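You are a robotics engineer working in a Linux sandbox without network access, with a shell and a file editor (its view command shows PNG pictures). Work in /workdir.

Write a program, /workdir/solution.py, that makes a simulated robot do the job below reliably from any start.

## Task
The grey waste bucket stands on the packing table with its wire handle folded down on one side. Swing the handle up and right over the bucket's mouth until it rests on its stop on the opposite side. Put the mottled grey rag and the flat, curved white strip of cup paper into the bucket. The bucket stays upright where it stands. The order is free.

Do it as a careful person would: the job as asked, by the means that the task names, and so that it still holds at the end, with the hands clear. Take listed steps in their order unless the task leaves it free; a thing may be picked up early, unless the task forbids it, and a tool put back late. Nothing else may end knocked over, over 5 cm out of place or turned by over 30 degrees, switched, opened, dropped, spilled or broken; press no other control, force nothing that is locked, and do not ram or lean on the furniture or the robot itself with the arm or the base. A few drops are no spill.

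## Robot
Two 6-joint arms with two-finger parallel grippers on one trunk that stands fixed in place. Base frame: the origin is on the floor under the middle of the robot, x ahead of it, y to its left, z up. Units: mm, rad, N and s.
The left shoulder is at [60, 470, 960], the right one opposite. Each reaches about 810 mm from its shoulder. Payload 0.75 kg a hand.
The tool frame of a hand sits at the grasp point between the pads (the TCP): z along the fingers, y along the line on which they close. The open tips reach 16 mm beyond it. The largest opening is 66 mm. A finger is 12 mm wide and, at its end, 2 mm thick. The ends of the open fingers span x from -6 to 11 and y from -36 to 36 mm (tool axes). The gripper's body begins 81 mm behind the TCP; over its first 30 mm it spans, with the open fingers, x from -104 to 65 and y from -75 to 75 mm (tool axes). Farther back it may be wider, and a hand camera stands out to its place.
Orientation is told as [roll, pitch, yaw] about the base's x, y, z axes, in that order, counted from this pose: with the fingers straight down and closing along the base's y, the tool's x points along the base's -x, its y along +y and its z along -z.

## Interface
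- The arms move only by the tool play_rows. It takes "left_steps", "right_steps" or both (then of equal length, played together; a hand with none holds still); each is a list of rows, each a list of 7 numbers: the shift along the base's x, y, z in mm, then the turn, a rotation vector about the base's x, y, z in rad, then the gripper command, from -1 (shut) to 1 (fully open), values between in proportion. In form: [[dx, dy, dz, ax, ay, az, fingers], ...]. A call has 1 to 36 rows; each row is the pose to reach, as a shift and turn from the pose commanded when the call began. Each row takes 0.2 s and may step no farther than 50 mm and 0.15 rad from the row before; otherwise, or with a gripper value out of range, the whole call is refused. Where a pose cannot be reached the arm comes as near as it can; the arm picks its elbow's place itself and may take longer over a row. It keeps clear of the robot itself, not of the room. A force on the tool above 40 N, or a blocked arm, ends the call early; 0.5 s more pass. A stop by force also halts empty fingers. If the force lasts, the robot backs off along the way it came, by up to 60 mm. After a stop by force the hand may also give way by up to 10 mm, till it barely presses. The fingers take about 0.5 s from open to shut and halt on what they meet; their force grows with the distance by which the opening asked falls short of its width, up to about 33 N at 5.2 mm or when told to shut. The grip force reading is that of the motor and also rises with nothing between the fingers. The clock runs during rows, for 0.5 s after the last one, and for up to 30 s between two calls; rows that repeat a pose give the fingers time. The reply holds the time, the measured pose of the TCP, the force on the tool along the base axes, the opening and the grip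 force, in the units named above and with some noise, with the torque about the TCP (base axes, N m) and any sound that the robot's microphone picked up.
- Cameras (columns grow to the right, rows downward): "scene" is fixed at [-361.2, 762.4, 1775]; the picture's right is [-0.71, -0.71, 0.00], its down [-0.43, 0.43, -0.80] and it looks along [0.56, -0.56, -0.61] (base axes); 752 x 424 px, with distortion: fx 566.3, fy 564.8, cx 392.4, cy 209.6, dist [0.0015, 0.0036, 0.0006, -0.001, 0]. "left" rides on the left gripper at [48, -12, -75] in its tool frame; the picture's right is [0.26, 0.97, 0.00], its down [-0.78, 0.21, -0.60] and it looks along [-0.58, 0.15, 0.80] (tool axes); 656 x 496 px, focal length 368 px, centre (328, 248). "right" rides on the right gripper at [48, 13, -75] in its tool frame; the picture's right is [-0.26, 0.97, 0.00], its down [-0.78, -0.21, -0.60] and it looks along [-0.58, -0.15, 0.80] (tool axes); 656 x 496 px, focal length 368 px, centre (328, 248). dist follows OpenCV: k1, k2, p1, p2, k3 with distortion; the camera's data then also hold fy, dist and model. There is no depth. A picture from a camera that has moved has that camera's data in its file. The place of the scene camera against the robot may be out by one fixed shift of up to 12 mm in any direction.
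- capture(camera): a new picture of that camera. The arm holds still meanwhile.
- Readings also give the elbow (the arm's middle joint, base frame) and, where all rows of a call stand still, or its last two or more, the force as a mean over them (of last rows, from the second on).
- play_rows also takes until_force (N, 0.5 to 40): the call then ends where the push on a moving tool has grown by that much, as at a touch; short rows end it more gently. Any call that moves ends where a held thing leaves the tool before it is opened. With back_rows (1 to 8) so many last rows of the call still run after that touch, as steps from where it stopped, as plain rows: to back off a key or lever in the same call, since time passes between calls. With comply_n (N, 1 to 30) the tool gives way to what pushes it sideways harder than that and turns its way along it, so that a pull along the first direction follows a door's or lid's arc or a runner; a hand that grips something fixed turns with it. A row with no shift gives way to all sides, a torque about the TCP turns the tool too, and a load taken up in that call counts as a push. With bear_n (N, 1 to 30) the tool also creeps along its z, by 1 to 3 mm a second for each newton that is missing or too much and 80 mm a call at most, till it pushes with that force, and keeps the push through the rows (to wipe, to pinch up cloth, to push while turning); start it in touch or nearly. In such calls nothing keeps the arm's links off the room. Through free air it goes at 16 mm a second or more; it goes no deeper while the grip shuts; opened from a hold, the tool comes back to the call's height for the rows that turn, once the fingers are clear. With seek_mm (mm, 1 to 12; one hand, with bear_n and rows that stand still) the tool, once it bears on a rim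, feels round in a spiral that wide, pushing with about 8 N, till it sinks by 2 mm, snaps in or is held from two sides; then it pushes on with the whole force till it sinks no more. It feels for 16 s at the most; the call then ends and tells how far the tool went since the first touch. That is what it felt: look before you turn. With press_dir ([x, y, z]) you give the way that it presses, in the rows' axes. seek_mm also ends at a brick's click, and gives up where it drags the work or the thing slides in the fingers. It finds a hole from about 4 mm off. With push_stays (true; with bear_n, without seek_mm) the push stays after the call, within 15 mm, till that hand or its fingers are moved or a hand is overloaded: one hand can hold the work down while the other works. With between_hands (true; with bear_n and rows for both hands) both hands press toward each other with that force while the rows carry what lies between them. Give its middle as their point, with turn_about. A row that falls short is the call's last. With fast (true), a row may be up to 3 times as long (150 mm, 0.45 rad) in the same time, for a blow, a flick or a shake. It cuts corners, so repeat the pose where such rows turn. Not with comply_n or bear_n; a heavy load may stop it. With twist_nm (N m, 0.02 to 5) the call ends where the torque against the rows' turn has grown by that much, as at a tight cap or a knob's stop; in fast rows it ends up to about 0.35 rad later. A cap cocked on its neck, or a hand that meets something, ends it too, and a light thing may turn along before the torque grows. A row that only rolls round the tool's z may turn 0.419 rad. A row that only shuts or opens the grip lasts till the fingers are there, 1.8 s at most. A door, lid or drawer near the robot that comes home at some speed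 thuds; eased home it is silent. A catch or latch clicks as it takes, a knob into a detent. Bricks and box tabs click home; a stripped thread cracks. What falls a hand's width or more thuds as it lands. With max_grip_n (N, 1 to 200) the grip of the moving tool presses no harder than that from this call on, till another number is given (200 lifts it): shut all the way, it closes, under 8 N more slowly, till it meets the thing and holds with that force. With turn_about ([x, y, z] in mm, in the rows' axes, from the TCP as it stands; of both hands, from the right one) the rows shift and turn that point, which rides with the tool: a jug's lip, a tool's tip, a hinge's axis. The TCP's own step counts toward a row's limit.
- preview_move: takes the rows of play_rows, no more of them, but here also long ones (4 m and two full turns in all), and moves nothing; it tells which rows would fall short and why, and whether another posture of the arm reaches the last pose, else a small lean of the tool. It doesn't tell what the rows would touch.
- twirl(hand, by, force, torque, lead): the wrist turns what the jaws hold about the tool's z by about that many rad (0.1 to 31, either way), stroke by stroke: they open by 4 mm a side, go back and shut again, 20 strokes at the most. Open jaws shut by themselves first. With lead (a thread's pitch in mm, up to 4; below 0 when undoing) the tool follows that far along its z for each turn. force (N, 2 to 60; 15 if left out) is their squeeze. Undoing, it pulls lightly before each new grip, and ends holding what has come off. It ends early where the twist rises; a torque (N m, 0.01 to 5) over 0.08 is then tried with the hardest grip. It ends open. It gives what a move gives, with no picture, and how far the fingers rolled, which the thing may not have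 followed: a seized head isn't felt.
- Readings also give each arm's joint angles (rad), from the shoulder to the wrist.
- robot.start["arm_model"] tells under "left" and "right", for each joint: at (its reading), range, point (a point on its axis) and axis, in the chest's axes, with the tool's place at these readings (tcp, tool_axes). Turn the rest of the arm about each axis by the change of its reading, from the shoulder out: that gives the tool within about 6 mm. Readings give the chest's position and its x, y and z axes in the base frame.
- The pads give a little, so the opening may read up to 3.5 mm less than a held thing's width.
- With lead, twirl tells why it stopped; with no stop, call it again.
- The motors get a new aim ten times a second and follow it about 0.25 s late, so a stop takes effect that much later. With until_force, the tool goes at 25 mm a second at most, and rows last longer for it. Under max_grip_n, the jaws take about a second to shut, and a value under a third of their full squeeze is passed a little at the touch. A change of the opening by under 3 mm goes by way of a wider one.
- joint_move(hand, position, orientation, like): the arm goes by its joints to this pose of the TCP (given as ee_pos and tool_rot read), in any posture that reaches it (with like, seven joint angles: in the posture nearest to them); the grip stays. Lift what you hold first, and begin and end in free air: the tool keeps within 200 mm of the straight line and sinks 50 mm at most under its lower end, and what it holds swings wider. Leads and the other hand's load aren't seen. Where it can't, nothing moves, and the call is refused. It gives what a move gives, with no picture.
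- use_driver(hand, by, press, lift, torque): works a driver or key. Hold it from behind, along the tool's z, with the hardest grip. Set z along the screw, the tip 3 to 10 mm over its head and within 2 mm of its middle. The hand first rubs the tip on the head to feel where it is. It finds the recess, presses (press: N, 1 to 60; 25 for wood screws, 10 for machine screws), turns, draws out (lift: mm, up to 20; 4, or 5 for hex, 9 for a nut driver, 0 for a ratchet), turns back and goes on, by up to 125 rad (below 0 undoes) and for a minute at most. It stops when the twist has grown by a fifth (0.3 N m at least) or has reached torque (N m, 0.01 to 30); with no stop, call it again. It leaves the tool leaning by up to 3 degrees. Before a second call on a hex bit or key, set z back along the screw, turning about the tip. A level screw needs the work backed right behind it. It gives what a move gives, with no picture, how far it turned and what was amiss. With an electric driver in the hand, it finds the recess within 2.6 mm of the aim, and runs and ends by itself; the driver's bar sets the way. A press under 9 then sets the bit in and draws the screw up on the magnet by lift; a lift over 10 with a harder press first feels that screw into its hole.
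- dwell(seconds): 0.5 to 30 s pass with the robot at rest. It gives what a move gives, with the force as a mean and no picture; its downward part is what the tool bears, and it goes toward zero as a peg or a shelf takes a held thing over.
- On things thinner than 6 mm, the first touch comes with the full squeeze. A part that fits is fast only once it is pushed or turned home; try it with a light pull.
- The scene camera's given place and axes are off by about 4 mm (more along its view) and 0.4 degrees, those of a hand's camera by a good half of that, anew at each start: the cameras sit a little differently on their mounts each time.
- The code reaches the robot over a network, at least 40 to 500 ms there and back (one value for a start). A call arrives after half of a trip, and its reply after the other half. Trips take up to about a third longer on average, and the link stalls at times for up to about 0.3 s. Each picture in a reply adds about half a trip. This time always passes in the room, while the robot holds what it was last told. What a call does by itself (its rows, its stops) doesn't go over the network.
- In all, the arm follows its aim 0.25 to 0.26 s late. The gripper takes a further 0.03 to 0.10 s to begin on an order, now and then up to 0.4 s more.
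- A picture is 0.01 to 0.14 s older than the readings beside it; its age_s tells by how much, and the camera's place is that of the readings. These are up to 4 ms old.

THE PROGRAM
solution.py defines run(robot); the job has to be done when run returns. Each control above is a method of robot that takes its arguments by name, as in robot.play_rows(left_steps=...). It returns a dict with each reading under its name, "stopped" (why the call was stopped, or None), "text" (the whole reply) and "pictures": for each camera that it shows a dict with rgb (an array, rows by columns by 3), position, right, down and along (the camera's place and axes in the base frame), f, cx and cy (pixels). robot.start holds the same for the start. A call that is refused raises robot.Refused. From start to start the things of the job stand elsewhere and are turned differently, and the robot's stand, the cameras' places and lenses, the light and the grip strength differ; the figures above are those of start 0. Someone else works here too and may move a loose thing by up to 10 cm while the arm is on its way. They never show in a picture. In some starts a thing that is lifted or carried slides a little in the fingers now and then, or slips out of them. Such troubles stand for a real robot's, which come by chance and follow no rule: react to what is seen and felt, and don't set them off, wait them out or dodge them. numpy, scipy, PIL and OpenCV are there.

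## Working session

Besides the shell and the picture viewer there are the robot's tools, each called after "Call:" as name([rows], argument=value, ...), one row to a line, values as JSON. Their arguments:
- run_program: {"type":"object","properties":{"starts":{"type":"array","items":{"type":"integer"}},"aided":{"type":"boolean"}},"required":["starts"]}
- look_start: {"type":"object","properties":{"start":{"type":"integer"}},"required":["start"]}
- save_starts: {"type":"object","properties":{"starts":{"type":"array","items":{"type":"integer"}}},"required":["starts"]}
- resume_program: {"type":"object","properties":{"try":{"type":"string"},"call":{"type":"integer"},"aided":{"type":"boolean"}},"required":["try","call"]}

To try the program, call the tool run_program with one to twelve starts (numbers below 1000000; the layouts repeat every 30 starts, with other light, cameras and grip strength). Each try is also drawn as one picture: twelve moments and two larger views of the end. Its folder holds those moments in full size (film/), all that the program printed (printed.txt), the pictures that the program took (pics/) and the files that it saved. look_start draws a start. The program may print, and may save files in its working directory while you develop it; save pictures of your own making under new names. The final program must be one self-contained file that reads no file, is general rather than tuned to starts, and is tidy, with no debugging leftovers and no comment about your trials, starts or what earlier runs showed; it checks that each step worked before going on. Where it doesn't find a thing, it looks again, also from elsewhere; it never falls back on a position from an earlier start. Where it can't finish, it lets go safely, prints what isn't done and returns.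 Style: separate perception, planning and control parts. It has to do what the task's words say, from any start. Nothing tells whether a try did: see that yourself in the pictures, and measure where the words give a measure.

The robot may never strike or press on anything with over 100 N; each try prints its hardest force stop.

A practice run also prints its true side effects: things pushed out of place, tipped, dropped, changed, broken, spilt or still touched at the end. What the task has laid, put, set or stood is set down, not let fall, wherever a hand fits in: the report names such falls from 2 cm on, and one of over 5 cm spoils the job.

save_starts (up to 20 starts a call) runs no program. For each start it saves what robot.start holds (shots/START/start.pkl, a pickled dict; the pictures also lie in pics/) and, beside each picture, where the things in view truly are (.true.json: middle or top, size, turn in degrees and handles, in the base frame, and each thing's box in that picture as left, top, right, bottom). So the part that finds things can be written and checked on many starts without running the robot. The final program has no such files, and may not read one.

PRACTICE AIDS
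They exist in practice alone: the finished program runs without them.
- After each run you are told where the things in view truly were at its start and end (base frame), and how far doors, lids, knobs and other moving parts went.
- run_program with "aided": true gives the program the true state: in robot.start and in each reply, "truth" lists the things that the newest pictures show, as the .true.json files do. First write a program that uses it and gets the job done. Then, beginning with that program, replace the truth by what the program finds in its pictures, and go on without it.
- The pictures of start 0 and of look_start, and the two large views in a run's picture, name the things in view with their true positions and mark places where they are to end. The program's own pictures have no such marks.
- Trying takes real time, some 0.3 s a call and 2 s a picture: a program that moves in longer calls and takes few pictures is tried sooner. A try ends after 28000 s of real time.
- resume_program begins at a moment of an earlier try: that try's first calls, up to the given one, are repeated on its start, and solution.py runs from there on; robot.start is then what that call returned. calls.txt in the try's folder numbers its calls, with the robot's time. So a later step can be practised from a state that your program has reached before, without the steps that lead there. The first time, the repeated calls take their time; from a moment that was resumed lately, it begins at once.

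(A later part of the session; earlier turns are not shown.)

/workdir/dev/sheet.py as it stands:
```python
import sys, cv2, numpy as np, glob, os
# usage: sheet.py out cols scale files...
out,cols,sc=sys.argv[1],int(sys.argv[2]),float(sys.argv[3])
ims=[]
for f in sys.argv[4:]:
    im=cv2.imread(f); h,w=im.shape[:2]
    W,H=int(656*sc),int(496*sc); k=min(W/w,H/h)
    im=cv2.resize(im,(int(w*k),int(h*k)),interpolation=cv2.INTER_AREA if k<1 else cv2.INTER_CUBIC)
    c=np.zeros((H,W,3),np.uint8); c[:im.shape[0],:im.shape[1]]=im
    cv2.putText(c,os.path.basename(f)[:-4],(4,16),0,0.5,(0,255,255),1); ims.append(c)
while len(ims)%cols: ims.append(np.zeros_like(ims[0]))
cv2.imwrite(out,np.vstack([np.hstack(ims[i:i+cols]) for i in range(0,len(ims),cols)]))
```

Call:
run_program(starts=[1,10,8,6], aided=true)

```text
start 1: the program ran to its end; ended at 16 s after 14 calls; force stops 0; side effects: none; picture: runs/004_start1/film.png
truly, at the start (base frame, mm): waste bucket handle middle [499.0, -38.0, 988.0], turned to 93.0 degrees (shut 93.0, open -93.0); cotton rag middle [260.0, -220.0, 753.0], its own corners [[179.0, -169.0, 751.0], [207.0, -307.0, 751.0], [338.0, -268.0, 756.0], [311.0, -134.0, 752.0]], 93% lying open; waste bucket middle [484.0, 94.0, 883.0], turned 6.0 degrees; paper cup blank middle [280.0, 300.0, 750.0], its own corners [[217.0, 335.0, 750.0], [284.0, 228.0, 750.0], [339.0, 238.0, 750.0], [250.0, 380.0, 750.0]], 100% lying open; top cup middle [430.0, -370.0, 876.0], turned -90.0 degrees; top cup middle [425.0, -280.0, 876.0], turned -23.0 degrees; counted cup stack middle [430.0, -370.0, 823.0], turned -90.0 degrees; top cup middle [530.0, -365.0, 876.0], turned 111.0 degrees; counted cup stack middle [425.0, -280.0, 823.0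], turned -23.0 degrees; top cup middle [525.0, -270.0, 876.0], turned 178.0 degrees; cup scale tare button middle [414.0, 415.0, 769.0], slid to -0.0 (shut 0.0, open 2.0); counted cup stack middle [530.0, -365.0, 823.0], turned 111.0 degrees; top cup middle [435.0, -190.0, 876.0], turned 44.0 degrees; sealer timer dial middle [414.0, 314.0, 771.0], turned to 105.0 degrees (shut 0.0, open 245.0); sealer arm middle [585.0, 300.0, 880.0], turned to 24.0 degrees (shut 24.0, open 0.0); cup scale middle [500.0, 470.0, 759.0], turned -90.0 degrees
truly, at the end (base frame, mm): waste bucket handle middle [499.0, -38.0, 988.0], turned to 93.0 degrees (shut 93.0, open -93.0); cotton rag middle [260.0, -220.0, 753.0], its own corners [[179.0, -169.0, 751.0], [207.0, -307.0, 751.0], [338.0, -268.0, 756.0], [311.0, -134.0, 752.0]], 93% lying open; waste bucket middle [484.0, 94.0, 883.0], turned 6.0 degrees; paper cup blank middle [261.0, 332.0, 750.0], its own corners [[197.0, 365.0, 750.0], [267.0, 260.0, 750.0], [322.0, 272.0, 750.0], [229.0, 411.0, 750.0]], 100% lying open; plastic sleeve middle [503.0, 175.0, 750.0], its own corners [[613.0, 128.0, 750.0], [613.0, 222.0, 750.0], [398.0, 222.0, 750.0], [398.0, 128.0, 750.0]], 100% lying open; cup scale middle [500.0, 470.0, 759.0], turned -90.0 degrees; sealer arm middle [585.0, 300.0, 880.0], turned to 24.0 degrees (shut 24.0, open 0.0); heat sealer middle [585.0, 300.0, 791.0], turned -90.0 degrees; top cup middle [430.0, -370.0, 876.0], turned -90.0 degrees; top cup middle [425.0, -280.0, 876.0], turned -23.0 degrees; counted cup stack middle [430.0, -370.0, 823.0], turned -90.0 degrees; top cup middle [530.0, -365.0, 876.0], turned 111.0 degrees; counted cup stack middle [425.0, -280.0, 823.0], turned -23.0 degrees; marker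 pen middle [480.0, 645.0, 759.0], turned -2.0 degrees; top cup middle [525.0, -270.0, 876.0], turned 178.0 degrees; counted cup stack middle [530.0, -365.0, 823.0], turned 111.0 degrees
truly, parts that move: waste bucket handle turns from 93 (shut) to -93 (open) degrees: 93 at the start, 93 to 93 on the way, 93 at the end; cup scale tare button slides from 0 (shut) to 2 (open) mm: -0 at the start, -0 to -0 on the way, -0 at the end; sealer timer dial turns from 0 (shut) to 245 (open) degrees: 105 at the start, 105 to 105 on the way, 105 at the end; sealer arm turns from 24 (shut) to 0 (open) degrees: 24 at the start, 24 to 24 on the way, 24 at the end
low t=5.8 left p=[284.1, 301.5, 786.9] rot=[-0.003, 0.0, 0.56] F=[2.1, -3.9, 6.6] T=[0.22, 0.34, 0.09] op=66.3 gf=0.0 q=[0.644, 0.209, 0.0, 2.374, 0.003, 0.555, 1.201] stop=None
touch t=8.0 left p=[285.9, 301.1, 769.0] rot=[-0.01, -0.003, 0.558] F=[-2.5, 1.9, -1.5] T=[-0.5, -0.5, -0.1] op=66.3 gf=0.0 q=[0.641, 0.272, 0.0, 2.377, 0.003, 0.483, 1.196] stop=stopped in row 6 (left hand): the force on the tool changed by as much as was asked; the commanded pose now lies on the row's line, as far along as the tool got
bear t=9.3 left p=[286.0, 301.0, 769.0] rot=[-0.01, -0.002, 0.558] F=[-3.7, 3.9, 9.0] T=[0.19, 0.33, -0.11] op=66.2 gf=0.1 q=[0.641, 0.272, 0.0, 2.375, 0.005, 0.483, 1.196] stop=None
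half t=10.8 left p=[287.2, 300.3, 768.5] rot=[-0.016, -0.005, 0.558] F=[-1.6, 0.4, 11.9] T=[0.17, 0.33, -0.1] op=42.9 gf=0.1 q=[0.641, 0.274, 0.0, 2.375, 0.005, 0.475, 1.194] stop=None
{'name': 'paper cup blank', 'centre': [276.0, 308.0, 750.0], 'corners': [[335.0, 246.0, 750.0], [247.0, 388.0, 750.0], [214.0, 343.0, 750.0], [280.0, 236.0, 750.0]], 'top_z': 750.0, 'own_corners': [[214.0, 343.0, 750.0], [280.0, 236.0, 750.0], [335.0, 246.0, 750.0], [247.0, 388.0, 750.0]], 'lies_open': 1.0}
shut t=13.2 left p=[287.5, 300.0, 768.4] rot=[-0.017, -0.005, 0.558] F=[-4.5, 2.5, 10.8] T=[0.01, 0.05, -0.03] op=0.0 gf=21.7 q=[0.641, 0.274, 0.0, 2.375, 0.005, 0.475, 1.194] stop=None
{'name': 'paper cup blank', 'centre': [266.0, 326.0, 750.0], 'corners': [[325.0, 264.0, 750.0], [237.0, 406.0, 750.0], [204.0, 361.0, 750.0], [270.0, 254.0, 750.0]], 'top_z': 750.0, 'own_corners': [[204.0, 361.0, 750.0], [270.0, 254.0, 750.0], [325.0, 264.0, 750.0], [237.0, 406.0, 750.0]], 'lies_open': 1.0}
lift t=15.0 left p=[282.1, 303.9, 857.9] rot=[0.016, 0.005, 0.558] F=[-0.7, 2.1, -10.3] T=[-0.16, -0.36, -0.11] op=0.0 gf=21.8 q=[0.642, 0.0, 0.0, 2.313, 0.0, 0.846, 1.199] stop=None
{'name': 'paper cup blank', 'centre': [261.0, 332.0, 750.0], 'corners': [[322.0, 272.0, 750.0], [229.0, 411.0, 750.0], [197.0, 365.0, 750.0], [267.0, 260.0, 750.0]], 'top_z': 750.0, 'own_corners': [[197.0, 365.0, 750.0], [267.0, 260.0, 750.0], [322.0, 272.0, 750.0], [229.0, 411.0, 750.0]], 'lies_open': 1.0}
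wall 30.16105365753174

start 10: the program ran to its end; ended at 27 s after 19 calls; force stops 0; side effects: none; picture: runs/004_start10/film.png
truly, at the start (base frame, mm): waste bucket handle middle [503.0, -47.0, 988.0], turned to 93.0 degrees (shut 93.0, open -93.0); cotton rag middle [260.0, -220.0, 753.0], its own corners [[179.0, -169.0, 751.0], [207.0, -307.0, 751.0], [338.0, -268.0, 756.0], [311.0, -134.0, 752.0]], 93% lying open; waste bucket middle [508.0, 86.0, 883.0], turned -2.0 degrees; paper cup blank middle [280.0, 300.0, 750.0], its own corners [[217.0, 335.0, 750.0], [284.0, 228.0, 750.0], [339.0, 238.0, 750.0], [250.0, 380.0, 750.0]], 100% lying open; top cup middle [430.0, -370.0, 876.0], turned -90.0 degrees; top cup middle [425.0, -280.0, 876.0], turned -23.0 degrees; counted cup stack middle [430.0, -370.0, 823.0], turned -90.0 degrees; top cup middle [530.0, -365.0, 876.0], turned 111.0 degrees; counted cup stack middle [425.0, -280.0, 823.0], turned -23.0 degrees; top cup middle [525.0, -270.0, 876.0], turned 178.0 degrees; cup scale tare button middle [414.0, 415.0, 769.0], slid to -0.0 (shut 0.0, open 2.0); counted cup stack middle [530.0, -365.0, 823.0], turned 111.0 degrees; top cup middle [435.0, -190.0, 876.0], turned 44.0 degrees; sealer timer dial middle [414.0, 314.0, 771.0], turned to 105.0 degrees (shut 0.0, open 245.0); sealer arm middle [585.0, 300.0, 880.0], turned to 24.0 degrees (shut 24.0, open 0.0); counted cup stack middle [525.0, -270.0, 823.0], turned 178.0 degrees
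truly, at the end (base frame, mm): waste bucket handle middle [503.0, -47.0, 988.0], turned to 93.0 degrees (shut 93.0, open -93.0); cotton rag middle [260.0, -220.0, 753.0], its own corners [[179.0, -169.0, 751.0], [207.0, -307.0, 751.0], [338.0, -268.0, 756.0], [311.0, -134.0, 752.0]], 93% lying open; waste bucket middle [508.0, 86.0, 883.0], turned -2.0 degrees; paper cup blank middle [490.0, 84.0, 765.0], its own corners [[422.0, 89.0, 756.0], [520.0, 23.0, 764.0], [567.0, 51.0, 771.0], [431.0, 143.0, 756.0]], 97% lying open; sealer arm middle [585.0, 300.0, 880.0], turned to 24.0 degrees (shut 24.0, open 0.0); top cup middle [430.0, -370.0, 876.0], turned -90.0 degrees; plastic sleeve middle [498.0, 60.0, 750.0], its own corners [[610.0, 19.0, 751.0], [605.0, 113.0, 750.0], [390.0, 101.0, 750.0], [395.0, 7.0, 750.0]], 100% lying open; plastic sleeve middle [503.0, 175.0, 750.0], its own corners [[613.0, 128.0, 750.0], [613.0, 222.0, 750.0], [398.0, 222.0, 750.0], [398.0, 128.0, 750.0]], 100% lying open; top cup middle [435.0, -190.0, 876.0], turned 44.0 degrees; top cup middle [425.0, -280.0, 876.0], turned -23.0 degrees; counted cup stack middle [430.0, -370.0, 823.0], turned -90.0 degrees; test cup middle [695.0, 120.0, 775.0], turned -170.0 degrees; plastic sleeve middle [503.0, -60.0, 750.0], its own corners [[611.0, -111.0, 750.0], [614.0, -17.0, 750.0], [399.0, -9.0, 750.0], [396.0, -103.0, 750.0]], 100% lying open; top cup middle [530.0, -365.0, 876.0], turned 111.0 degrees; test cup middle [720.0, 40.0, 775.0], turned 140.0 degrees; heat sealer middle [585.0, 300.0, 791.0], turned -90.0 degrees
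truly, parts that move: waste bucket handle turns from 93 (shut) to -93 (open) degrees: 93 at the start, 93 to 93 on the way, 93 at the end; cup scale tare button slides from 0 (shut) to 2 (open) mm: -0 at the start, -0 to -0 on the way, -0 at the end; sealer timer dial turns from 0 (shut) to 245 (open) degrees: 105 at the start, 105 to 105 on the way, 105 at the end; sealer arm turns from 24 (shut) to 0 (open) degrees: 24 at the start, 24 to 24 on the way, 24 at the end
, 766.2] rot=[-0.002, 0.0, -1.005] F=[-1.8, 0.7, -1.8] T=[-0.17, -0.47, 0.13] op=66.0 gf=0.0 q=[0.644, 0.283, 0.0, 2.375, 0.003, 0.485, -0.365] stop=stopped in row 6 (left hand): the force on the tool changed by as much as was asked; the commanded pose now lies on the row's line, as far along as the tool got
bear t=9.3 left p=[284.0, 301.0, 766.2] rot=[-0.002, 0.0, -1.005] F=[-3.7, 3.6, 10.9] T=[0.37, 0.28, 0.13] op=66.0 gf=0.1 q=[0.646, 0.283, 0.0, 2.374, 0.003, 0.485, -0.365] stop=None
half t=10.6 left p=[285.3, 301.8, 766.5] rot=[0.0, -0.003, -1.014] F=[-3.4, 6.0, 8.0] T=[0.14, -0.39, -0.06] op=43.3 gf=1.9 q=[0.641, 0.283, 0.0, 2.374, 0.002, 0.483, -0.377] stop=None
{'name': 'paper cup blank', 'centre': [279.0, 300.0, 760.0], 'corners': [[338.0, 238.0, 765.0], [250.0, 379.0, 756.0], [218.0, 334.0, 751.0], [285.0, 230.0, 750.0]], 'top_z': 768.0, 'own_corners': [[218.0, 334.0, 751.0], [285.0, 230.0, 750.0], [338.0, 238.0, 765.0], [250.0, 379.0, 756.0]], 'lies_open': 1.0}
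shut t=16.6 left p=[285.3, 300.9, 766.0] rot=[0.002, -0.003, -1.013] F=[4.1, -1.2, 6.3] T=[0.21, 0.25, 0.03] op=1.5 gf=4.4 q=[0.642, 0.283, 0.0, 2.374, 0.0, 0.482, -0.372] stop=None
{'name': 'paper cup blank', 'centre': [274.0, 295.0, 762.0], 'corners': [[323.0, 231.0, 761.0], [229.0, 360.0, 755.0], [221.0, 334.0, 763.0], [295.0, 232.0, 763.0]], 'top_z': 780.0, 'own_corners': [[223.0, 309.0, 750.0], [272.0, 241.0, 750.0], [323.0, 231.0, 761.0], [229.0, 360.0, 755.0]], 'lies_open': 0.65}
lift t=18.2 left p=[280.4, 303.0, 855.9] rot=[-0.012, 0.024, -1.012] F=[0.4, 2.2, -11.2] T=[-0.17, -0.33, -0.08] op=1.5 gf=4.3 q=[0.648, 0.007, 0.0, 2.311, 0.003, 0.852, -0.368] stop=None
{'name': 'paper cup blank', 'centre': [269.0, 298.0, 852.0], 'corners': [[320.0, 234.0, 851.0], [227.0, 366.0, 850.0], [216.0, 341.0, 853.0], [293.0, 234.0, 853.0]], 'top_z': 870.0, 'own_corners': [[218.0, 320.0, 835.0], [273.0, 242.0, 835.0], [320.0, 234.0, 851.0], [227.0, 366.0, 850.0]], 'lies_open': 0.62}
over t=23.8 left p=[507.5, 91.1, 1088.7] rot=[0.016, -0.592, -0.719] F=[-16.3, 14.6, -8.9] T=[0.2, 0.41, -0.04] op=1.5 gf=4.5 q=[0.705, 0.428, 0.0, 0.99, -0.01, 1.133, -0.007] stop=None
{'name': 'paper cup blank', 'centre': [501.0, 82.0, 1085.0], 'corners': [[557.0, 46.0, 1132.0], [453.0, 125.0, 1037.0], [447.0, 100.0, 1047.0], [522.0, 29.0, 1099.0]], 'top_z': 1132.0, 'own_corners': [[461.0, 76.0, 1042.0], [522.0, 29.0, 1099.0], [557.0, 46.0, 1132.0], [453.0, 125.0, 1037.0]], 'lies_open': 0.53}
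wall 57.90692496299744

start 8: the program ran to its end; ended at 21 s after 20 calls; force stops 0; side effects: waste bucket was pushed out of place; waste bucket/bail is still touched; picture: runs/004_start8/film.png
truly, at the start (base frame, mm): waste bucket handle middle [443.0, -152.0, 988.0], turned to 93.0 degrees (shut 93.0, open -93.0); cotton rag middle [310.0, -270.0, 753.0], its own corners [[229.0, -219.0, 751.0], [257.0, -357.0, 751.0], [388.0, -318.0, 756.0], [361.0, -184.0, 752.0]], 93% lying open; waste bucket middle [453.0, -20.0, 883.0], turned -4.0 degrees; paper cup blank middle [330.0, 250.0, 750.0], its own corners [[267.0, 285.0, 750.0], [334.0, 178.0, 750.0], [389.0, 188.0, 750.0], [300.0, 330.0, 750.0]], 100% lying open; top cup middle [480.0, -420.0, 876.0], turned -90.0 degrees; top cup middle [475.0, -330.0, 876.0], turned -23.0 degrees; counted cup stack middle [480.0, -420.0, 823.0], turned -90.0 degrees; counted cup stack middle [475.0, -330.0, 823.0], turned -23.0 degrees; top cup middle [580.0, -415.0, 876.0], turned 111.0 degrees; top cup middle [485.0, -240.0, 876.0], turned 44.0 degrees; top cup middle [575.0, -320.0, 876.0], turned 178.0 degrees; cup scale tare button middle [464.0, 365.0, 769.0], slid to -0.0 (shut 0.0, open 2.0); counted cup stack middle [580.0, -415.0, 823.0], turned 111.0 degrees; counted cup stack middle [485.0, -240.0, 823.0], turned 44.0 degrees
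truly, at the end (base frame, mm): waste bucket handle middle [448.0, -170.0, 1096.0], turned to 41.0 degrees (shut 93.0, open -93.0); cotton rag middle [310.0, -270.0, 753.0], its own corners [[229.0, -219.0, 751.0], [257.0, -357.0, 751.0], [388.0, -318.0, 756.0], [361.0, -184.0, 752.0]], 93% lying open; waste bucket middle [455.0, -83.0, 883.0], turned -4.0 degrees; paper cup blank middle [330.0, 250.0, 750.0], its own corners [[267.0, 285.0, 750.0], [334.0, 178.0, 750.0], [389.0, 188.0, 750.0], [300.0, 330.0, 750.0]], 100% lying open; top cup middle [485.0, -240.0, 876.0], turned 44.0 degrees; top cup middle [475.0, -330.0, 876.0], turned -23.0 degrees; counted cup stack middle [485.0, -240.0, 823.0], turned 44.0 degrees; top cup middle [575.0, -320.0, 876.0], turned 178.0 degrees; counted cup stack middle [475.0, -330.0, 823.0], turned -23.0 degrees; counted cup stack middle [575.0, -320.0, 823.0], turned 178.0 degrees; top cup middle [580.0, -415.0, 876.0], turned 111.0 degrees; top cup middle [685.0, -405.0, 876.0], turned -115.0 degrees; cup scale tare button middle [464.0, 365.0, 769.0], slid to -0.0 (shut 0.0, open 2.0); counted cup stack middle [685.0, -405.0, 823.0], turned -115.0 degrees
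truly, parts that move: waste bucket handle turns from 93 (shut) to -93 (open) degrees: 93 at the start, 41 to 93 on the way, 41 at the end; cup scale tare button slides from 0 (shut) to 2 (open) mm: -0 at the start, -0 to -0 on the way, -0 at the end
shut_open': [93.0, -93.0]} {'name': 'waste bucket', 'centre': [455.0, -37.0, 913.0], 'size': [280.0, 276.0, 265.0], 'yaw': -3.0, 'tilt': 25, 'foot_top_z': [734.0, 1092.0]}
{'name': 'waste bucket handle', 'centre': [450.0, -124.0, 1061.0], 'handles': [[450.0, -136.0, 1066.0]], 'moves': 'turns', 'axis': [1.0, -0.05, 0.0], 'pivot': [457.0, 1.0, 1016.0], 'now': 93.0, 'shut_open': [93.0, -93.0]}
time: 18.0
left_ee_pos: [300.9, 469.5, 1157.8]
left_tool_rot: [0.0, 0.009, 0.002]
left_force: [0.5, 0.1, -0.4]
left_ft_torque: [0.02, 0.0, 0.0]
left_opening: 65.9
left_grasp_force: 0.1
left_joint angles: [0.002, -0.335, 0.0, 1.585, 0.0, 1.901, 0.002]
left_elbow: [18.1, 469.6, 1264.9]
right_ee_pos: [446.3, -171.1, 1130.7]
right_tool_rot: [0.862, 0.024, -0.063]
right_force: [0.9, 0.9, -8.7]
right_ft_torque: [0.07, -0.18, -0.22]
right_opening: 65.7
right_grasp_force: 0.1
right_joint angles: [0.37, 0.164, 0.0, 1.358, 0.81, 1.297, 0.346]
right_elbow: [159.5, -430.8, 1248.0]
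right joints allow a turn about the tool's z of: [2.618, -3.316]
chest position: [0.2, 0.1, 960.0]
chest axes: [[1.0, 0.0, 0.0], [0.0, 1.0, 0.0], [0.0, 0.0, 1.0]]
{'name': 'waste bucket handle', 'centre': [448.0, -171.0, 1095.0], 'handles': [[448.0, -179.0, 1105.0]], 'moves': 'turns', 'axis': [1.0, -0.06, 0.0], 'pivot': [454.0, -83.0, 995.0], 'now': 41.5, 'shut_open': [93.0, -93.0]}
time: 21.1
left_ee_pos: [300.9, 469.5, 1157.7]
left_tool_rot: [0.0, 0.009, 0.002]
left_force: [-0.7, 0.2, -0.3]
left_mean force: [-0.79, 0.04, -0.27]
left_ft_torque: [0.03, 0.02, -0.01]
left_opening: 65.9
left_grasp_force: 0.1
left_joint angles: [0.002, -0.335, 0.0, 1.585, 0.0, 1.901, 0.002]
left_elbow: [18.1, 469.6, 1264.9]
right_ee_pos: [446.3, -171.8, 1132.4]
right_tool_rot: [0.864, 0.023, -0.063]
right_force: [3.3, 1.9, -6.3]
right_mean force: [1.46, 1.76, -7.65]
right_ft_torque: [0.1, -0.23, -0.15]
right_opening: 65.7
right_grasp_force: 0.4
right_joint angles: [0.368, 0.162, 0.0, 1.356, 0.81, 1.299, 0.346]
right_elbow: [163.4, -432.4, 1245.7]
chest position: [0.2, 0.1, 960.0]
chest axes: [[1.0, 0.0, 0.0], [0.0, 1.0, 0.0], [0.0, 0.0, 1.0]]
{'name': 'waste bucket handle', 'centre': [448.0, -170.0, 1096.0], 'handles': [[448.0, -178.0, 1106.0]], 'moves': 'turns', 'axis': [1.0, -0.06, 0.0], 'pivot': [454.0, -83.0, 995.0], 'now': 41.0, 'shut_open': [93.0, -93.0]} {'name': 'waste bucket', 'centre': [455.0, -83.0, 883.0], 'size': [280.0, 276.0, 265.0], 'yaw': -4.0, 'tilt': 0, 'foot_top_z': [750.0, 1016.0]}
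wall 66.39597797393799

start 6: the program ran to its end; ended at 19 s after 20 calls; force stops 0; side effects: waste bucket tipped; waste bucket was pushed out of place; picture: runs/004_start6/film.png
truly, at the start (base frame, mm): waste bucket handle middle [379.0, -109.0, 988.0], turned to 93.0 degrees (shut 93.0, open -93.0); cotton rag middle [260.0, -220.0, 753.0], its own corners [[179.0, -169.0, 751.0], [207.0, -307.0, 751.0], [338.0, -268.0, 756.0], [311.0, -134.0, 752.0]], 93% lying open; waste bucket middle [383.0, 24.0, 883.0], turned -1.0 degrees; paper cup blank middle [280.0, 300.0, 750.0], its own corners [[217.0, 335.0, 750.0], [284.0, 228.0, 750.0], [339.0, 238.0, 750.0], [250.0, 380.0, 750.0]], 100% lying open; top cup middle [430.0, -370.0, 876.0], turned -90.0 degrees; top cup middle [425.0, -280.0, 876.0], turned -23.0 degrees; counted cup stack middle [430.0, -370.0, 823.0], turned -90.0 degrees; top cup middle [530.0, -365.0, 876.0], turned 111.0 degrees; counted cup stack middle [425.0, -280.0, 823.0], turned -23.0 degrees; cup scale tare button middle [414.0, 415.0, 769.0], slid to -0.0 (shut 0.0, open 2.0); top cup middle [525.0, -270.0, 876.0], turned 178.0 degrees; counted cup stack middle [530.0, -365.0, 823.0], turned 111.0 degrees; top cup middle [435.0, -190.0, 876.0], turned 44.0 degrees; sealer timer dial middle [414.0, 314.0, 771.0], turned to 105.0 degrees (shut 0.0, open 245.0); sealer arm middle [585.0, 300.0, 880.0], turned to 24.0 degrees (shut 24.0, open 0.0); cup scale middle [500.0, 470.0, 759.0], turned -90.0 degrees
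truly, at the end (base frame, mm): waste bucket handle middle [379.0, 280.0, 789.0], turned to -81.3 degrees (shut 93.0, open -93.0); cotton rag middle [260.0, -220.0, 753.0], its own corners [[179.0, -169.0, 751.0], [207.0, -307.0, 751.0], [338.0, -268.0, 756.0], [311.0, -134.0, 752.0]], 93% lying open; waste bucket middle [317.0, 126.0, 875.0], turned -3.0 degrees; paper cup blank middle [279.0, 299.0, 750.0], its own corners [[217.0, 334.0, 750.0], [284.0, 228.0, 750.0], [339.0, 238.0, 750.0], [250.0, 379.0, 750.0]], 100% lying open; top cup middle [435.0, -190.0, 876.0], turned 44.0 degrees; counted cup stack middle [435.0, -190.0, 823.0], turned 44.0 degrees; cup scale tare button middle [414.0, 415.0, 769.0], slid to -0.0 (shut 0.0, open 2.0); plastic sleeve middle [505.0, 42.0, 750.0], its own corners [[625.0, 41.0, 750.0], [589.0, 128.0, 750.0], [390.0, 45.0, 750.0], [426.0, -41.0, 751.0]], 100% lying open; top cup middle [425.0, -280.0, 876.0], turned -23.0 degrees; sealer arm middle [585.0, 300.0, 880.0], turned to 24.0 degrees (shut 24.0, open 0.0); plastic sleeve middle [503.0, -60.0, 750.0], its own corners [[611.0, -111.0, 750.0], [614.0, -17.0, 750.0], [399.0, -9.0, 750.0], [396.0, -103.0, 750.0]], 100% lying open; sealer timer dial middle [414.0, 314.0, 771.0], turned to 105.0 degrees (shut 0.0, open 245.0); top cup middle [525.0, -270.0, 876.0], turned 178.0 degrees; plastic sleeve middle [503.0, 175.0, 750.0], its own corners [[613.0, 128.0, 750.0], [612.0, 222.0, 750.0], [397.0, 222.0, 750.0], [398.0, 128.0, 750.0]], 100% lying open; cup scale middle [500.0, 470.0, 759.0], turned -90.0 degrees
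truly, parts that move: waste bucket handle turns from 93 (shut) to -93 (open) degrees: 93 at the start, -81.3 to 93 on the way, -81.3 at the end; cup scale tare button slides from 0 (shut) to 2 (open) mm: -0 at the start, -0 to -0 on the way, -0 at the end; sealer timer dial turns from 0 (shut) to 245 (open) degrees: 105 at the start, 105 to 105 on the way, 105 at the end; sealer arm turns from 24 (shut) to 0 (open) degrees: 24 at the start, 24 to 24 on the way, 24 at the end
44, 'foot_top_z': [722.0, 1111.0]}
{'name': 'waste bucket handle', 'centre': [306.0, 372.0, 914.0], 'handles': [[306.0, 385.0, 916.0]], 'moves': 'turns', 'axis': [0.74, -0.11, 0.67], 'pivot': [305.0, 241.0, 893.0], 'now': -0.9, 'shut_open': [93.0, -93.0]}
time: 15.9
left_ee_pos: [299.9, 469.6, 1158.1]
left_tool_rot: [0.0, 0.009, -0.002]
left_force: [-0.8, -0.4, 0.1]
left_ft_torque: [-0.05, -0.11, -0.04]
left_opening: 65.9
left_grasp_force: 0.1
left_joint angles: [0.0, -0.337, 0.0, 1.585, 0.0, 1.902, -0.002]
left_elbow: [17.6, 470.7, 1262.0]
right_ee_pos: [382.7, 39.2, 1145.8]
right_tool_rot: [0.677, -0.003, -0.012]
right_force: [-4.8, -5.6, -2.2]
right_ft_torque: [0.2, -0.18, -0.09]
right_opening: 65.8
right_grasp_force: 0.1
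right_joint angles: [0.874, 0.754, 0.0, 0.239, 0.405, 1.588, 1.011]
right_elbow: [222.2, -279.1, 1139.1]
right hand out of reach, approached as far as the arm can: row 1 (row 1: the arm is stretched; short by 12.0 mm and 0.0 rad)
right joints allow a turn about the tool's z of: [1.92, -4.014]
chest position: [-0.1, 0.1, 959.9]
chest axes: [[1.0, 0.0, 0.0], [0.0, 1.0, 0.0], [0.0, 0.0, 1.0]]
{'name': 'waste bucket handle', 'centre': [379.0, 280.0, 789.0], 'handles': [[386.0, 284.0, 778.0]], 'moves': 'turns', 'axis': [0.85, -0.04, 0.53], 'pivot': [310.0, 237.0, 894.0], 'now': -81.3, 'shut_open': [93.0, -93.0]}
time: 18.5
left_ee_pos: [299.9, 469.6, 1158.1]
left_tool_rot: [0.0, 0.009, -0.002]
left_force: [-0.7, 0.6, -0.9]
left_mean force: [-0.57, 0.35, -0.51]
left_ft_torque: [-0.08, -0.07, -0.03]
left_opening: 65.9
left_grasp_force: 0.1
left_joint angles: [0.0, -0.337, 0.0, 1.585, 0.0, 1.902, -0.002]
left_elbow: [17.6, 470.7, 1262.0]
right_ee_pos: [382.8, 38.8, 1146.2]
right_tool_rot: [0.677, -0.003, -0.012]
right_force: [-5.4, -4.2, -0.5]
right_mean force: [-5.21, -4.81, -1.32]
right_ft_torque: [0.18, -0.2, -0.1]
right_opening: 65.8
right_grasp_force: 0.3
right_joint angles: [0.874, 0.756, 0.0, 0.234, 0.405, 1.592, 1.011]
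right_elbow: [222.6, -278.0, 1135.5]
chest position: [-0.1, 0.1, 959.9]
chest axes: [[1.0, 0.0, 0.0], [0.0, 1.0, 0.0], [0.0, 0.0, 1.0]]
{'name': 'waste bucket handle', 'centre': [379.0, 280.0, 789.0], 'handles': [[386.0, 284.0, 778.0]], 'moves': 'turns', 'axis': [0.85, -0.04, 0.53], 'pivot': [310.0, 237.0, 894.0], 'now': -81.3, 'shut_open': [93.0, -93.0]} {'name': 'waste bucket', 'centre': [317.0, 126.0, 875.0], 'size': [280.0, 276.0, 265.0], 'yaw': -3.0, 'tilt': 80, 'foot_top_z': [664.0, 1086.0]}
wall 67.95745873451233
```

```bash
cd /workdir; for d in $(ls -d runs/* | tail -4); do echo == $d; grep -v '^left\|^chest\|^right\|^time' $d/printed.txt | cut -c1-420; done
```

```text
== runs/004_start1
low t=5.8 left p=[284.1, 301.5, 786.9] rot=[-0.003, 0.0, 0.56] F=[2.1, -3.9, 6.6] T=[0.22, 0.34, 0.09] op=66.3 gf=0.0 q=[0.644, 0.209, 0.0, 2.374, 0.003, 0.555, 1.201] stop=None
touch t=8.0 left p=[285.9, 301.1, 769.0] rot=[-0.01, -0.003, 0.558] F=[-2.5, 1.9, -1.5] T=[-0.5, -0.5, -0.1] op=66.3 gf=0.0 q=[0.641, 0.272, 0.0, 2.377, 0.003, 0.483, 1.196] stop=stopped in row 6 (left hand): the force on the tool changed by as much as was asked; the commanded pose now lies on the row's line, as far along as the tool got
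bear t=9.3 left p=[286.0, 301.0, 769.0] rot=[-0.01, -0.002, 0.558] F=[-3.7, 3.9, 9.0] T=[0.19, 0.33, -0.11] op=66.2 gf=0.1 q=[0.641, 0.272, 0.0, 2.375, 0.005, 0.483, 1.196] stop=None
half t=10.8 left p=[287.2, 300.3, 768.5] rot=[-0.016, -0.005, 0.558] F=[-1.6, 0.4, 11.9] T=[0.17, 0.33, -0.1] op=42.9 gf=0.1 q=[0.641, 0.274, 0.0, 2.375, 0.005, 0.475, 1.194] stop=None
{'name': 'paper cup blank', 'centre': [276.0, 308.0, 750.0], 'corners': [[335.0, 246.0, 750.0], [247.0, 388.0, 750.0], [214.0, 343.0, 750.0], [280.0, 236.0, 750.0]], 'top_z': 750.0, 'own_corners': [[214.0, 343.0, 750.0], [280.0, 236.0, 750.0], [335.0, 246.0, 750.0], [247.0, 388.0, 750.0]], 'lies_open': 1.0}
shut t=13.2 left p=[287.5, 300.0, 768.4] rot=[-0.017, -0.005, 0.558] F=[-4.5, 2.5, 10.8] T=[0.01, 0.05, -0.03] op=0.0 gf=21.7 q=[0.641, 0.274, 0.0, 2.375, 0.005, 0.475, 1.194] stop=None
{'name': 'paper cup blank', 'centre': [266.0, 326.0, 750.0], 'corners': [[325.0, 264.0, 750.0], [237.0, 406.0, 750.0], [204.0, 361.0, 750.0], [270.0, 254.0, 750.0]], 'top_z': 750.0, 'own_corners': [[204.0, 361.0, 750.0], [270.0, 254.0, 750.0], [325.0, 264.0, 750.0], [237.0, 406.0, 750.0]], 'lies_open': 1.0}
lift t=15.0 left p=[282.1, 303.9, 857.9] rot=[0.016, 0.005, 0.558] F=[-0.7, 2.1, -10.3] T=[-0.16, -0.36, -0.11] op=0.0 gf=21.8 q=[0.642, 0.0, 0.0, 2.313, 0.0, 0.846, 1.199] stop=None
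{'name': 'paper cup blank', 'centre': [261.0, 332.0, 750.0], 'corners': [[322.0, 272.0, 750.0], [229.0, 411.0, 750.0], [197.0, 365.0, 750.0], [267.0, 260.0, 750.0]], 'top_z': 750.0, 'own_corners': [[197.0, 365.0, 750.0], [267.0, 260.0, 750.0], [322.0, 272.0, 750.0], [229.0, 411.0, 750.0]], 'lies_open': 1.0}
wall 30.16105365753174
== runs/004_start10
low t=6.1 left p=[283.4, 301.8, 784.7] rot=[-0.004, 0.003, -1.016] F=[1.7, -2.2, 6.5] T=[0.3, 0.3, -0.04] op=65.7 gf=0.0 q=[0.644, 0.218, 0.0, 2.372, 0.003, 0.557, -0.374] stop=None
touch t=8.0 left p=[284.0, 301.0, 766.2] rot=[-0.002, 0.0, -1.005] F=[-1.8, 0.7, -1.8] T=[-0.17, -0.47, 0.13] op=66.0 gf=0.0 q=[0.644, 0.283, 0.0, 2.375, 0.003, 0.485, -0.365] stop=stopped in row 6 (left hand): the force on the tool changed by as much as was asked; the commanded pose now lies on the row's line, as far along as the tool got
bear t=9.3 left p=[284.0, 301.0, 766.2] rot=[-0.002, 0.0, -1.005] F=[-3.7, 3.6, 10.9] T=[0.37, 0.28, 0.13] op=66.0 gf=0.1 q=[0.646, 0.283, 0.0, 2.374, 0.003, 0.485, -0.365] stop=None
half t=10.6 left p=[285.3, 301.8, 766.5] rot=[0.0, -0.003, -1.014] F=[-3.4, 6.0, 8.0] T=[0.14, -0.39, -0.06] op=43.3 gf=1.9 q=[0.641, 0.283, 0.0, 2.374, 0.002, 0.483, -0.377] stop=None
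{'name': 'paper cup blank', 'centre': [279.0, 300.0, 760.0], 'corners': [[338.0, 238.0, 765.0], [250.0, 379.0, 756.0], [218.0, 334.0, 751.0], [285.0, 230.0, 750.0]], 'top_z': 768.0, 'own_corners': [[218.0, 334.0, 751.0], [285.0, 230.0, 750.0], [338.0, 238.0, 765.0], [250.0, 379.0, 756.0]], 'lies_open': 1.0}
shut t=16.6 left p=[285.3, 300.9, 766.0] rot=[0.002, -0.003, -1.013] F=[4.1, -1.2, 6.3] T=[0.21, 0.25, 0.03] op=1.5 gf=4.4 q=[0.642, 0.283, 0.0, 2.374, 0.0, 0.482, -0.372] stop=None
{'name': 'paper cup blank', 'centre': [274.0, 295.0, 762.0], 'corners': [[323.0, 231.0, 761.0], [229.0, 360.0, 755.0], [221.0, 334.0, 763.0], [295.0, 232.0, 763.0]], 'top_z': 780.0, 'own_corners': [[223.0, 309.0, 750.0], [272.0, 241.0, 750.0], [323.0, 231.0, 761.0], [229.0, 360.0, 755.0]], 'lies_open': 0.65}
lift t=18.2 left p=[280.4, 303.0, 855.9] rot=[-0.012, 0.024, -1.012] F=[0.4, 2.2, -11.2] T=[-0.17, -0.33, -0.08] op=1.5 gf=4.3 q=[0.648, 0.007, 0.0, 2.311, 0.003, 0.852, -0.368] stop=None
{'name': 'paper cup blank', 'centre': [269.0, 298.0, 852.0], 'corners': [[320.0, 234.0, 851.0], [227.0, 366.0, 850.0], [216.0, 341.0, 853.0], [293.0, 234.0, 853.0]], 'top_z': 870.0, 'own_corners': [[218.0, 320.0, 835.0], [273.0, 242.0, 835.0], [320.0, 234.0, 851.0], [227.0, 366.0, 850.0]], 'lies_open': 0.62}
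over t=23.8 left p=[507.5, 91.1, 1088.7] rot=[0.016, -0.592, -0.719] F=[-16.3, 14.6, -8.9] T=[0.2, 0.41, -0.04] op=1.5 gf=4.5 q=[0.705, 0.428, 0.0, 0.99, -0.01, 1.133, -0.007] stop=None
{'name': 'paper cup blank', 'centre': [501.0, 82.0, 1085.0], 'corners': [[557.0, 46.0, 1132.0], [453.0, 125.0, 1037.0], [447.0, 100.0, 1047.0], [522.0, 29.0, 1099.0]], 'top_z': 1132.0, 'own_corners': [[461.0, 76.0, 1042.0], [522.0, 29.0, 1099.0], [557.0, 46.0, 1132.0], [453.0, 125.0, 1037.0]], 'lies_open': 0.53}
wall 57.90692496299744
== runs/004_start6
far t=3.5 right p=[377.7, -189.9, 1026.5] rot=[1.058, -0.002, -0.021] F=[2.0, -1.4, 5.9] T=[-0.03, 0.14, 0.33] op=65.9 gf=0.0 q=[0.325, 0.012, 0.0, 2.023, 1.213, 1.066, -0.283] stop=None
near t=5.3 right p=[378.9, -147.0, 1001.7] rot=[1.044, 0.002, -0.026] F=[-10.2, -7.5, -0.4] T=[0.01, 0.12, 0.41] op=29.9 gf=0.0 q=[0.445, 0.099, 0.0, 1.997, 1.271, 0.939, -0.297] stop=None
at t=6.5 right p=[379.3, -130.2, 993.8] rot=[1.052, -0.007, -0.021] F=[-9.5, -7.8, 1.4] T=[0.07, 0.18, 0.31] op=29.9 gf=0.0 q=[0.485, 0.138, 0.0, 1.981, 1.311, 0.902, -0.328] stop=None
[ 378.9 -128.7  991.4]
shut t=8.6 right p=[380.2, -127.7, 996.9] rot=[1.061, -0.005, -0.024] F=[-3.8, -3.3, 2.7] T=[0.14, 0.12, 0.13] op=20.5 gf=6.1 q=[0.489, 0.138, 0.0, 1.974, 1.318, 0.901, -0.321] stop=None
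{'name': 'waste bucket handle', 'centre': [382.0, -107.0, 988.0], 'handles': [[381.0, -120.0, 987.0]], 'moves': 'turns', 'axis': [1.0, -0.01, 0.0], 'pivot': [383.0, 26.0, 995.0], 'now': 93.0, 'shut_open': [93.0, -93.0]} {'name': 'waste bucket', 'centre': [383.0, 26.0, 883.0], 'size': [280.0, 276.0, 265.0], 'yaw': -1.0, 'tilt': 0, 'foot_top_z': [750.0, 1016.0]}
up t=13.3 right p=[385.5, 42.9, 1136.0] rot=[0.674, 0.0, -0.014] F=[-1.0, -1.5, 1.0] T=[-0.02, 0.1, 0.1] op=20.5 gf=3.5 q=[0.874, 0.744, 0.0, 0.297, 0.407, 1.548, 0.995] stop=None
{'name': 'waste bucket handle', 'centre': [391.0, 63.0, 1110.0], 'handles': [[391.0, 56.0, 1121.0]], 'moves': 'turns', 'axis': [1.0, 0.06, -0.02], 'pivot': [384.0, 134.0, 997.0], 'now': 76.3, 'shut_open': [93.0, -93.0]} {'name': 'waste bucket', 'centre': [387.0, 56.0, 917.0], 'size': [280.0, 276.0, 265.0], 'yaw': 3.0, 'tilt': 44, 'foot_top_z': [722.0, 1111.0]}
{'name': 'waste bucket handle', 'centre': [306.0, 372.0, 914.0], 'handles': [[306.0, 385.0, 916.0]], 'moves': 'turns', 'axis': [0.74, -0.11, 0.67], 'pivot': [305.0, 241.0, 893.0], 'now': -0.9, 'shut_open': [93.0, -93.0]}
{'name': 'waste bucket handle', 'centre': [379.0, 280.0, 789.0], 'handles': [[386.0, 284.0, 778.0]], 'moves': 'turns', 'axis': [0.85, -0.04, 0.53], 'pivot': [310.0, 237.0, 894.0], 'now': -81.3, 'shut_open': [93.0, -93.0]}
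{'name': 'waste bucket handle', 'centre': [379.0, 280.0, 789.0], 'handles': [[386.0, 284.0, 778.0]], 'moves': 'turns', 'axis': [0.85, -0.04, 0.53], 'pivot': [310.0, 237.0, 894.0], 'now': -81.3, 'shut_open': [93.0, -93.0]} {'name': 'waste bucket', 'centre': [317.0, 126.0, 875.0], 'size': [280.0, 276.0, 265.0], 'yaw': -3.0, 'tilt': 80, 'foot_top_z': [664.0, 1086.0]}
wall 67.95745873451233
== runs/004_start8
far t=3.6 right p=[437.1, -234.9, 1025.5] rot=[1.046, 0.007, -0.078] F=[-1.3, -2.3, 4.0] T=[-0.05, 0.18, 0.3] op=65.8 gf=0.1 q=[0.171, 0.126, 0.0, 1.873, 1.157, 1.161, -0.267] stop=None
near t=6.0 right p=[440.4, -190.7, 1001.4] rot=[1.049, 0.0, -0.069] F=[-13.5, -4.6, 1.1] T=[-0.01, 0.16, 0.3] op=30.3 gf=0.0 q=[0.283, 0.201, 0.0, 1.857, 1.216, 1.049, -0.298] stop=None
at t=7.6 right p=[442.4, -174.0, 992.3] rot=[1.049, -0.002, -0.073] F=[-14.1, -6.8, 0.4] T=[0.04, 0.15, 0.32] op=30.3 gf=0.0 q=[0.323, 0.234, 0.0, 1.845, 1.241, 1.007, -0.307] stop=None
[ 441.5 -172.4  991.4]
shut t=10.1 right p=[443.8, -171.6, 995.2] rot=[1.054, -0.007, -0.072] F=[-4.8, -3.4, 3.5] T=[0.12, 0.16, 0.23] op=20.5 gf=5.7 q=[0.326, 0.236, 0.0, 1.834, 1.244, 1.007, -0.307] stop=None
{'name': 'waste bucket handle', 'centre': [444.0, -149.0, 988.0], 'handles': [[444.0, -162.0, 988.0]], 'moves': 'turns', 'axis': [1.0, -0.06, 0.0], 'pivot': [452.0, -16.0, 995.0], 'now': 93.0, 'shut_open': [93.0, -93.0]} {'name': 'waste bucket', 'centre': [453.0, -16.0, 883.0], 'size': [280.0, 276.0, 265.0], 'yaw': -3.0, 'tilt': 0, 'foot_top_z': [750.0, 1016.0]}
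up t=13.1 right p=[446.5, -130.1, 1092.4] rot=[0.869, 0.014, -0.07] F=[-11.4, -6.8, -7.9] T=[0.12, -0.14, -0.17] op=20.5 gf=6.1 q=[0.461, 0.216, 0.0, 1.417, 0.819, 1.14, 0.321] stop=None
{'name': 'waste bucket handle', 'centre': [450.0, -108.0, 1076.0], 'handles': [[449.0, -120.0, 1081.0]], 'moves': 'turns', 'axis': [1.0, -0.06, 0.01], 'pivot': [457.0, 10.0, 1015.0], 'now': 88.0, 'shut_open': [93.0, -93.0]} {'name': 'waste bucket', 'centre': [455.0, -37.0, 913.0], 'size': [280.0, 276.0, 265.0], 'yaw': -3.0, 'tilt': 25, 'foot_top_z': [734.0, 1092.0]}
{'name': 'waste bucket handle', 'centre': [450.0, -124.0, 1061.0], 'handles': [[450.0, -136.0, 1066.0]], 'moves': 'turns', 'axis': [1.0, -0.05, 0.0], 'pivot': [457.0, 1.0, 1016.0], 'now': 93.0, 'shut_open': [93.0, -93.0]}
{'name': 'waste bucket handle', 'centre': [448.0, -171.0, 1095.0], 'handles': [[448.0, -179.0, 1105.0]], 'moves': 'turns', 'axis': [1.0, -0.06, 0.0], 'pivot': [454.0, -83.0, 995.0], 'now': 41.5, 'shut_open': [93.0, -93.0]}
{'name': 'waste bucket handle', 'centre': [448.0, -170.0, 1096.0], 'handles': [[448.0, -178.0, 1106.0]], 'moves': 'turns', 'axis': [1.0, -0.06, 0.0], 'pivot': [454.0, -83.0, 995.0], 'now': 41.0, 'shut_open': [93.0, -93.0]} {'name': 'waste bucket', 'centre': [455.0, -83.0, 883.0], 'size': [280.0, 276.0, 265.0], 'yaw': -4.0, 'tilt': 0, 'foot_top_z': [750.0, 1016.0]}
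wall 66.39597797393799
```

```bash
cd /workdir; ls runs/004_start8/pics | grep png; P=runs/004_start8/pics; python3 dev/sheet.py v/a.png 3 0.85 $(ls $P/0*right.png | tail -n +2) $(ls $P/0*scene.png | tail -n +2| head -4)
```

```text
000_left.png
000_right.png
000_scene.png
003_right.png
007_right.png
009_right.png
012_right.png
013_scene.png
015_right.png
016_scene.png
018_scene.png
020_scene.png
022_scene.png
```

View /workdir/v/a.png

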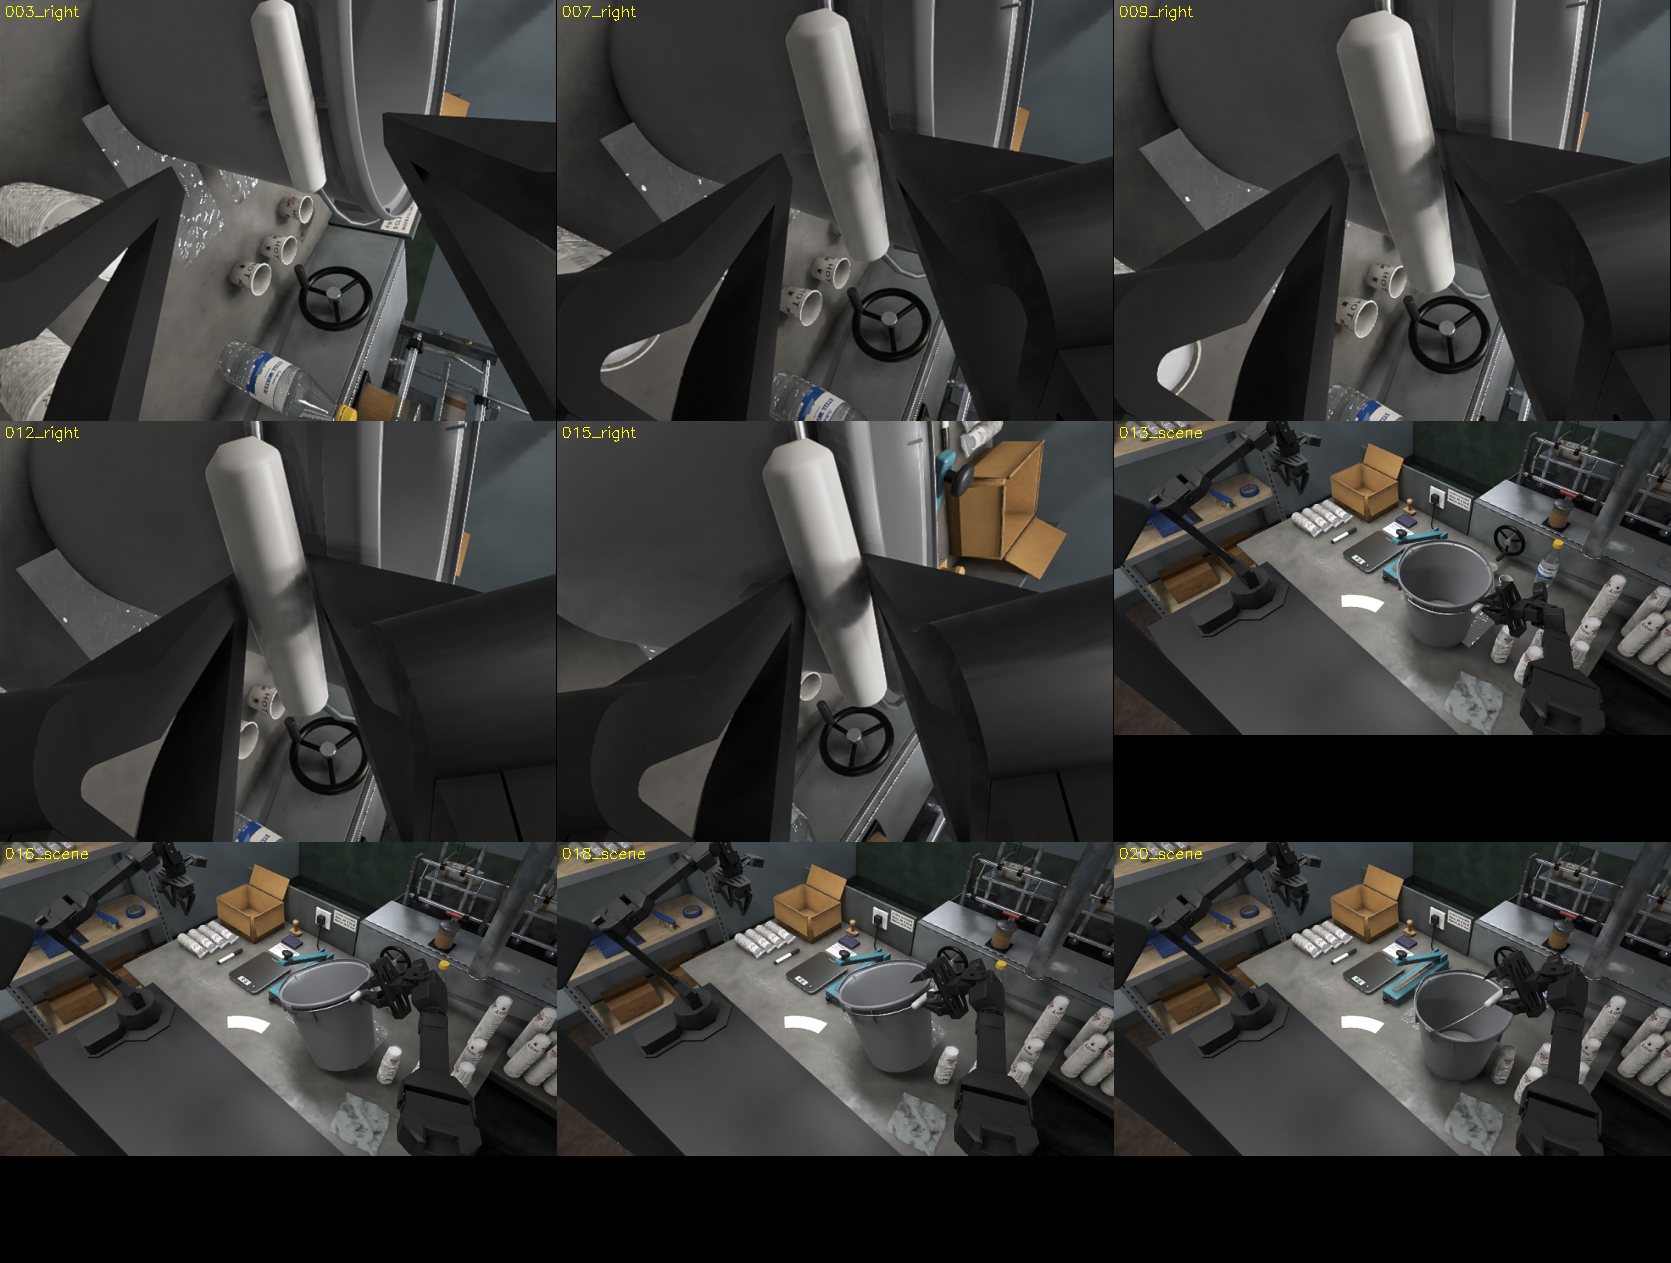

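```bash
cd /workdir; python3 dev/sheet.py v/a.png 4 0.65 $(ls runs/004_start1/pics/0*left.png | tail -n +2| head -4) $(ls runs/004_start10/pics/0*left.png | tail -n +2) $(ls runs/004_start10/pics/0*scene.png | tail -n +2)
```

```text
(no output)
```

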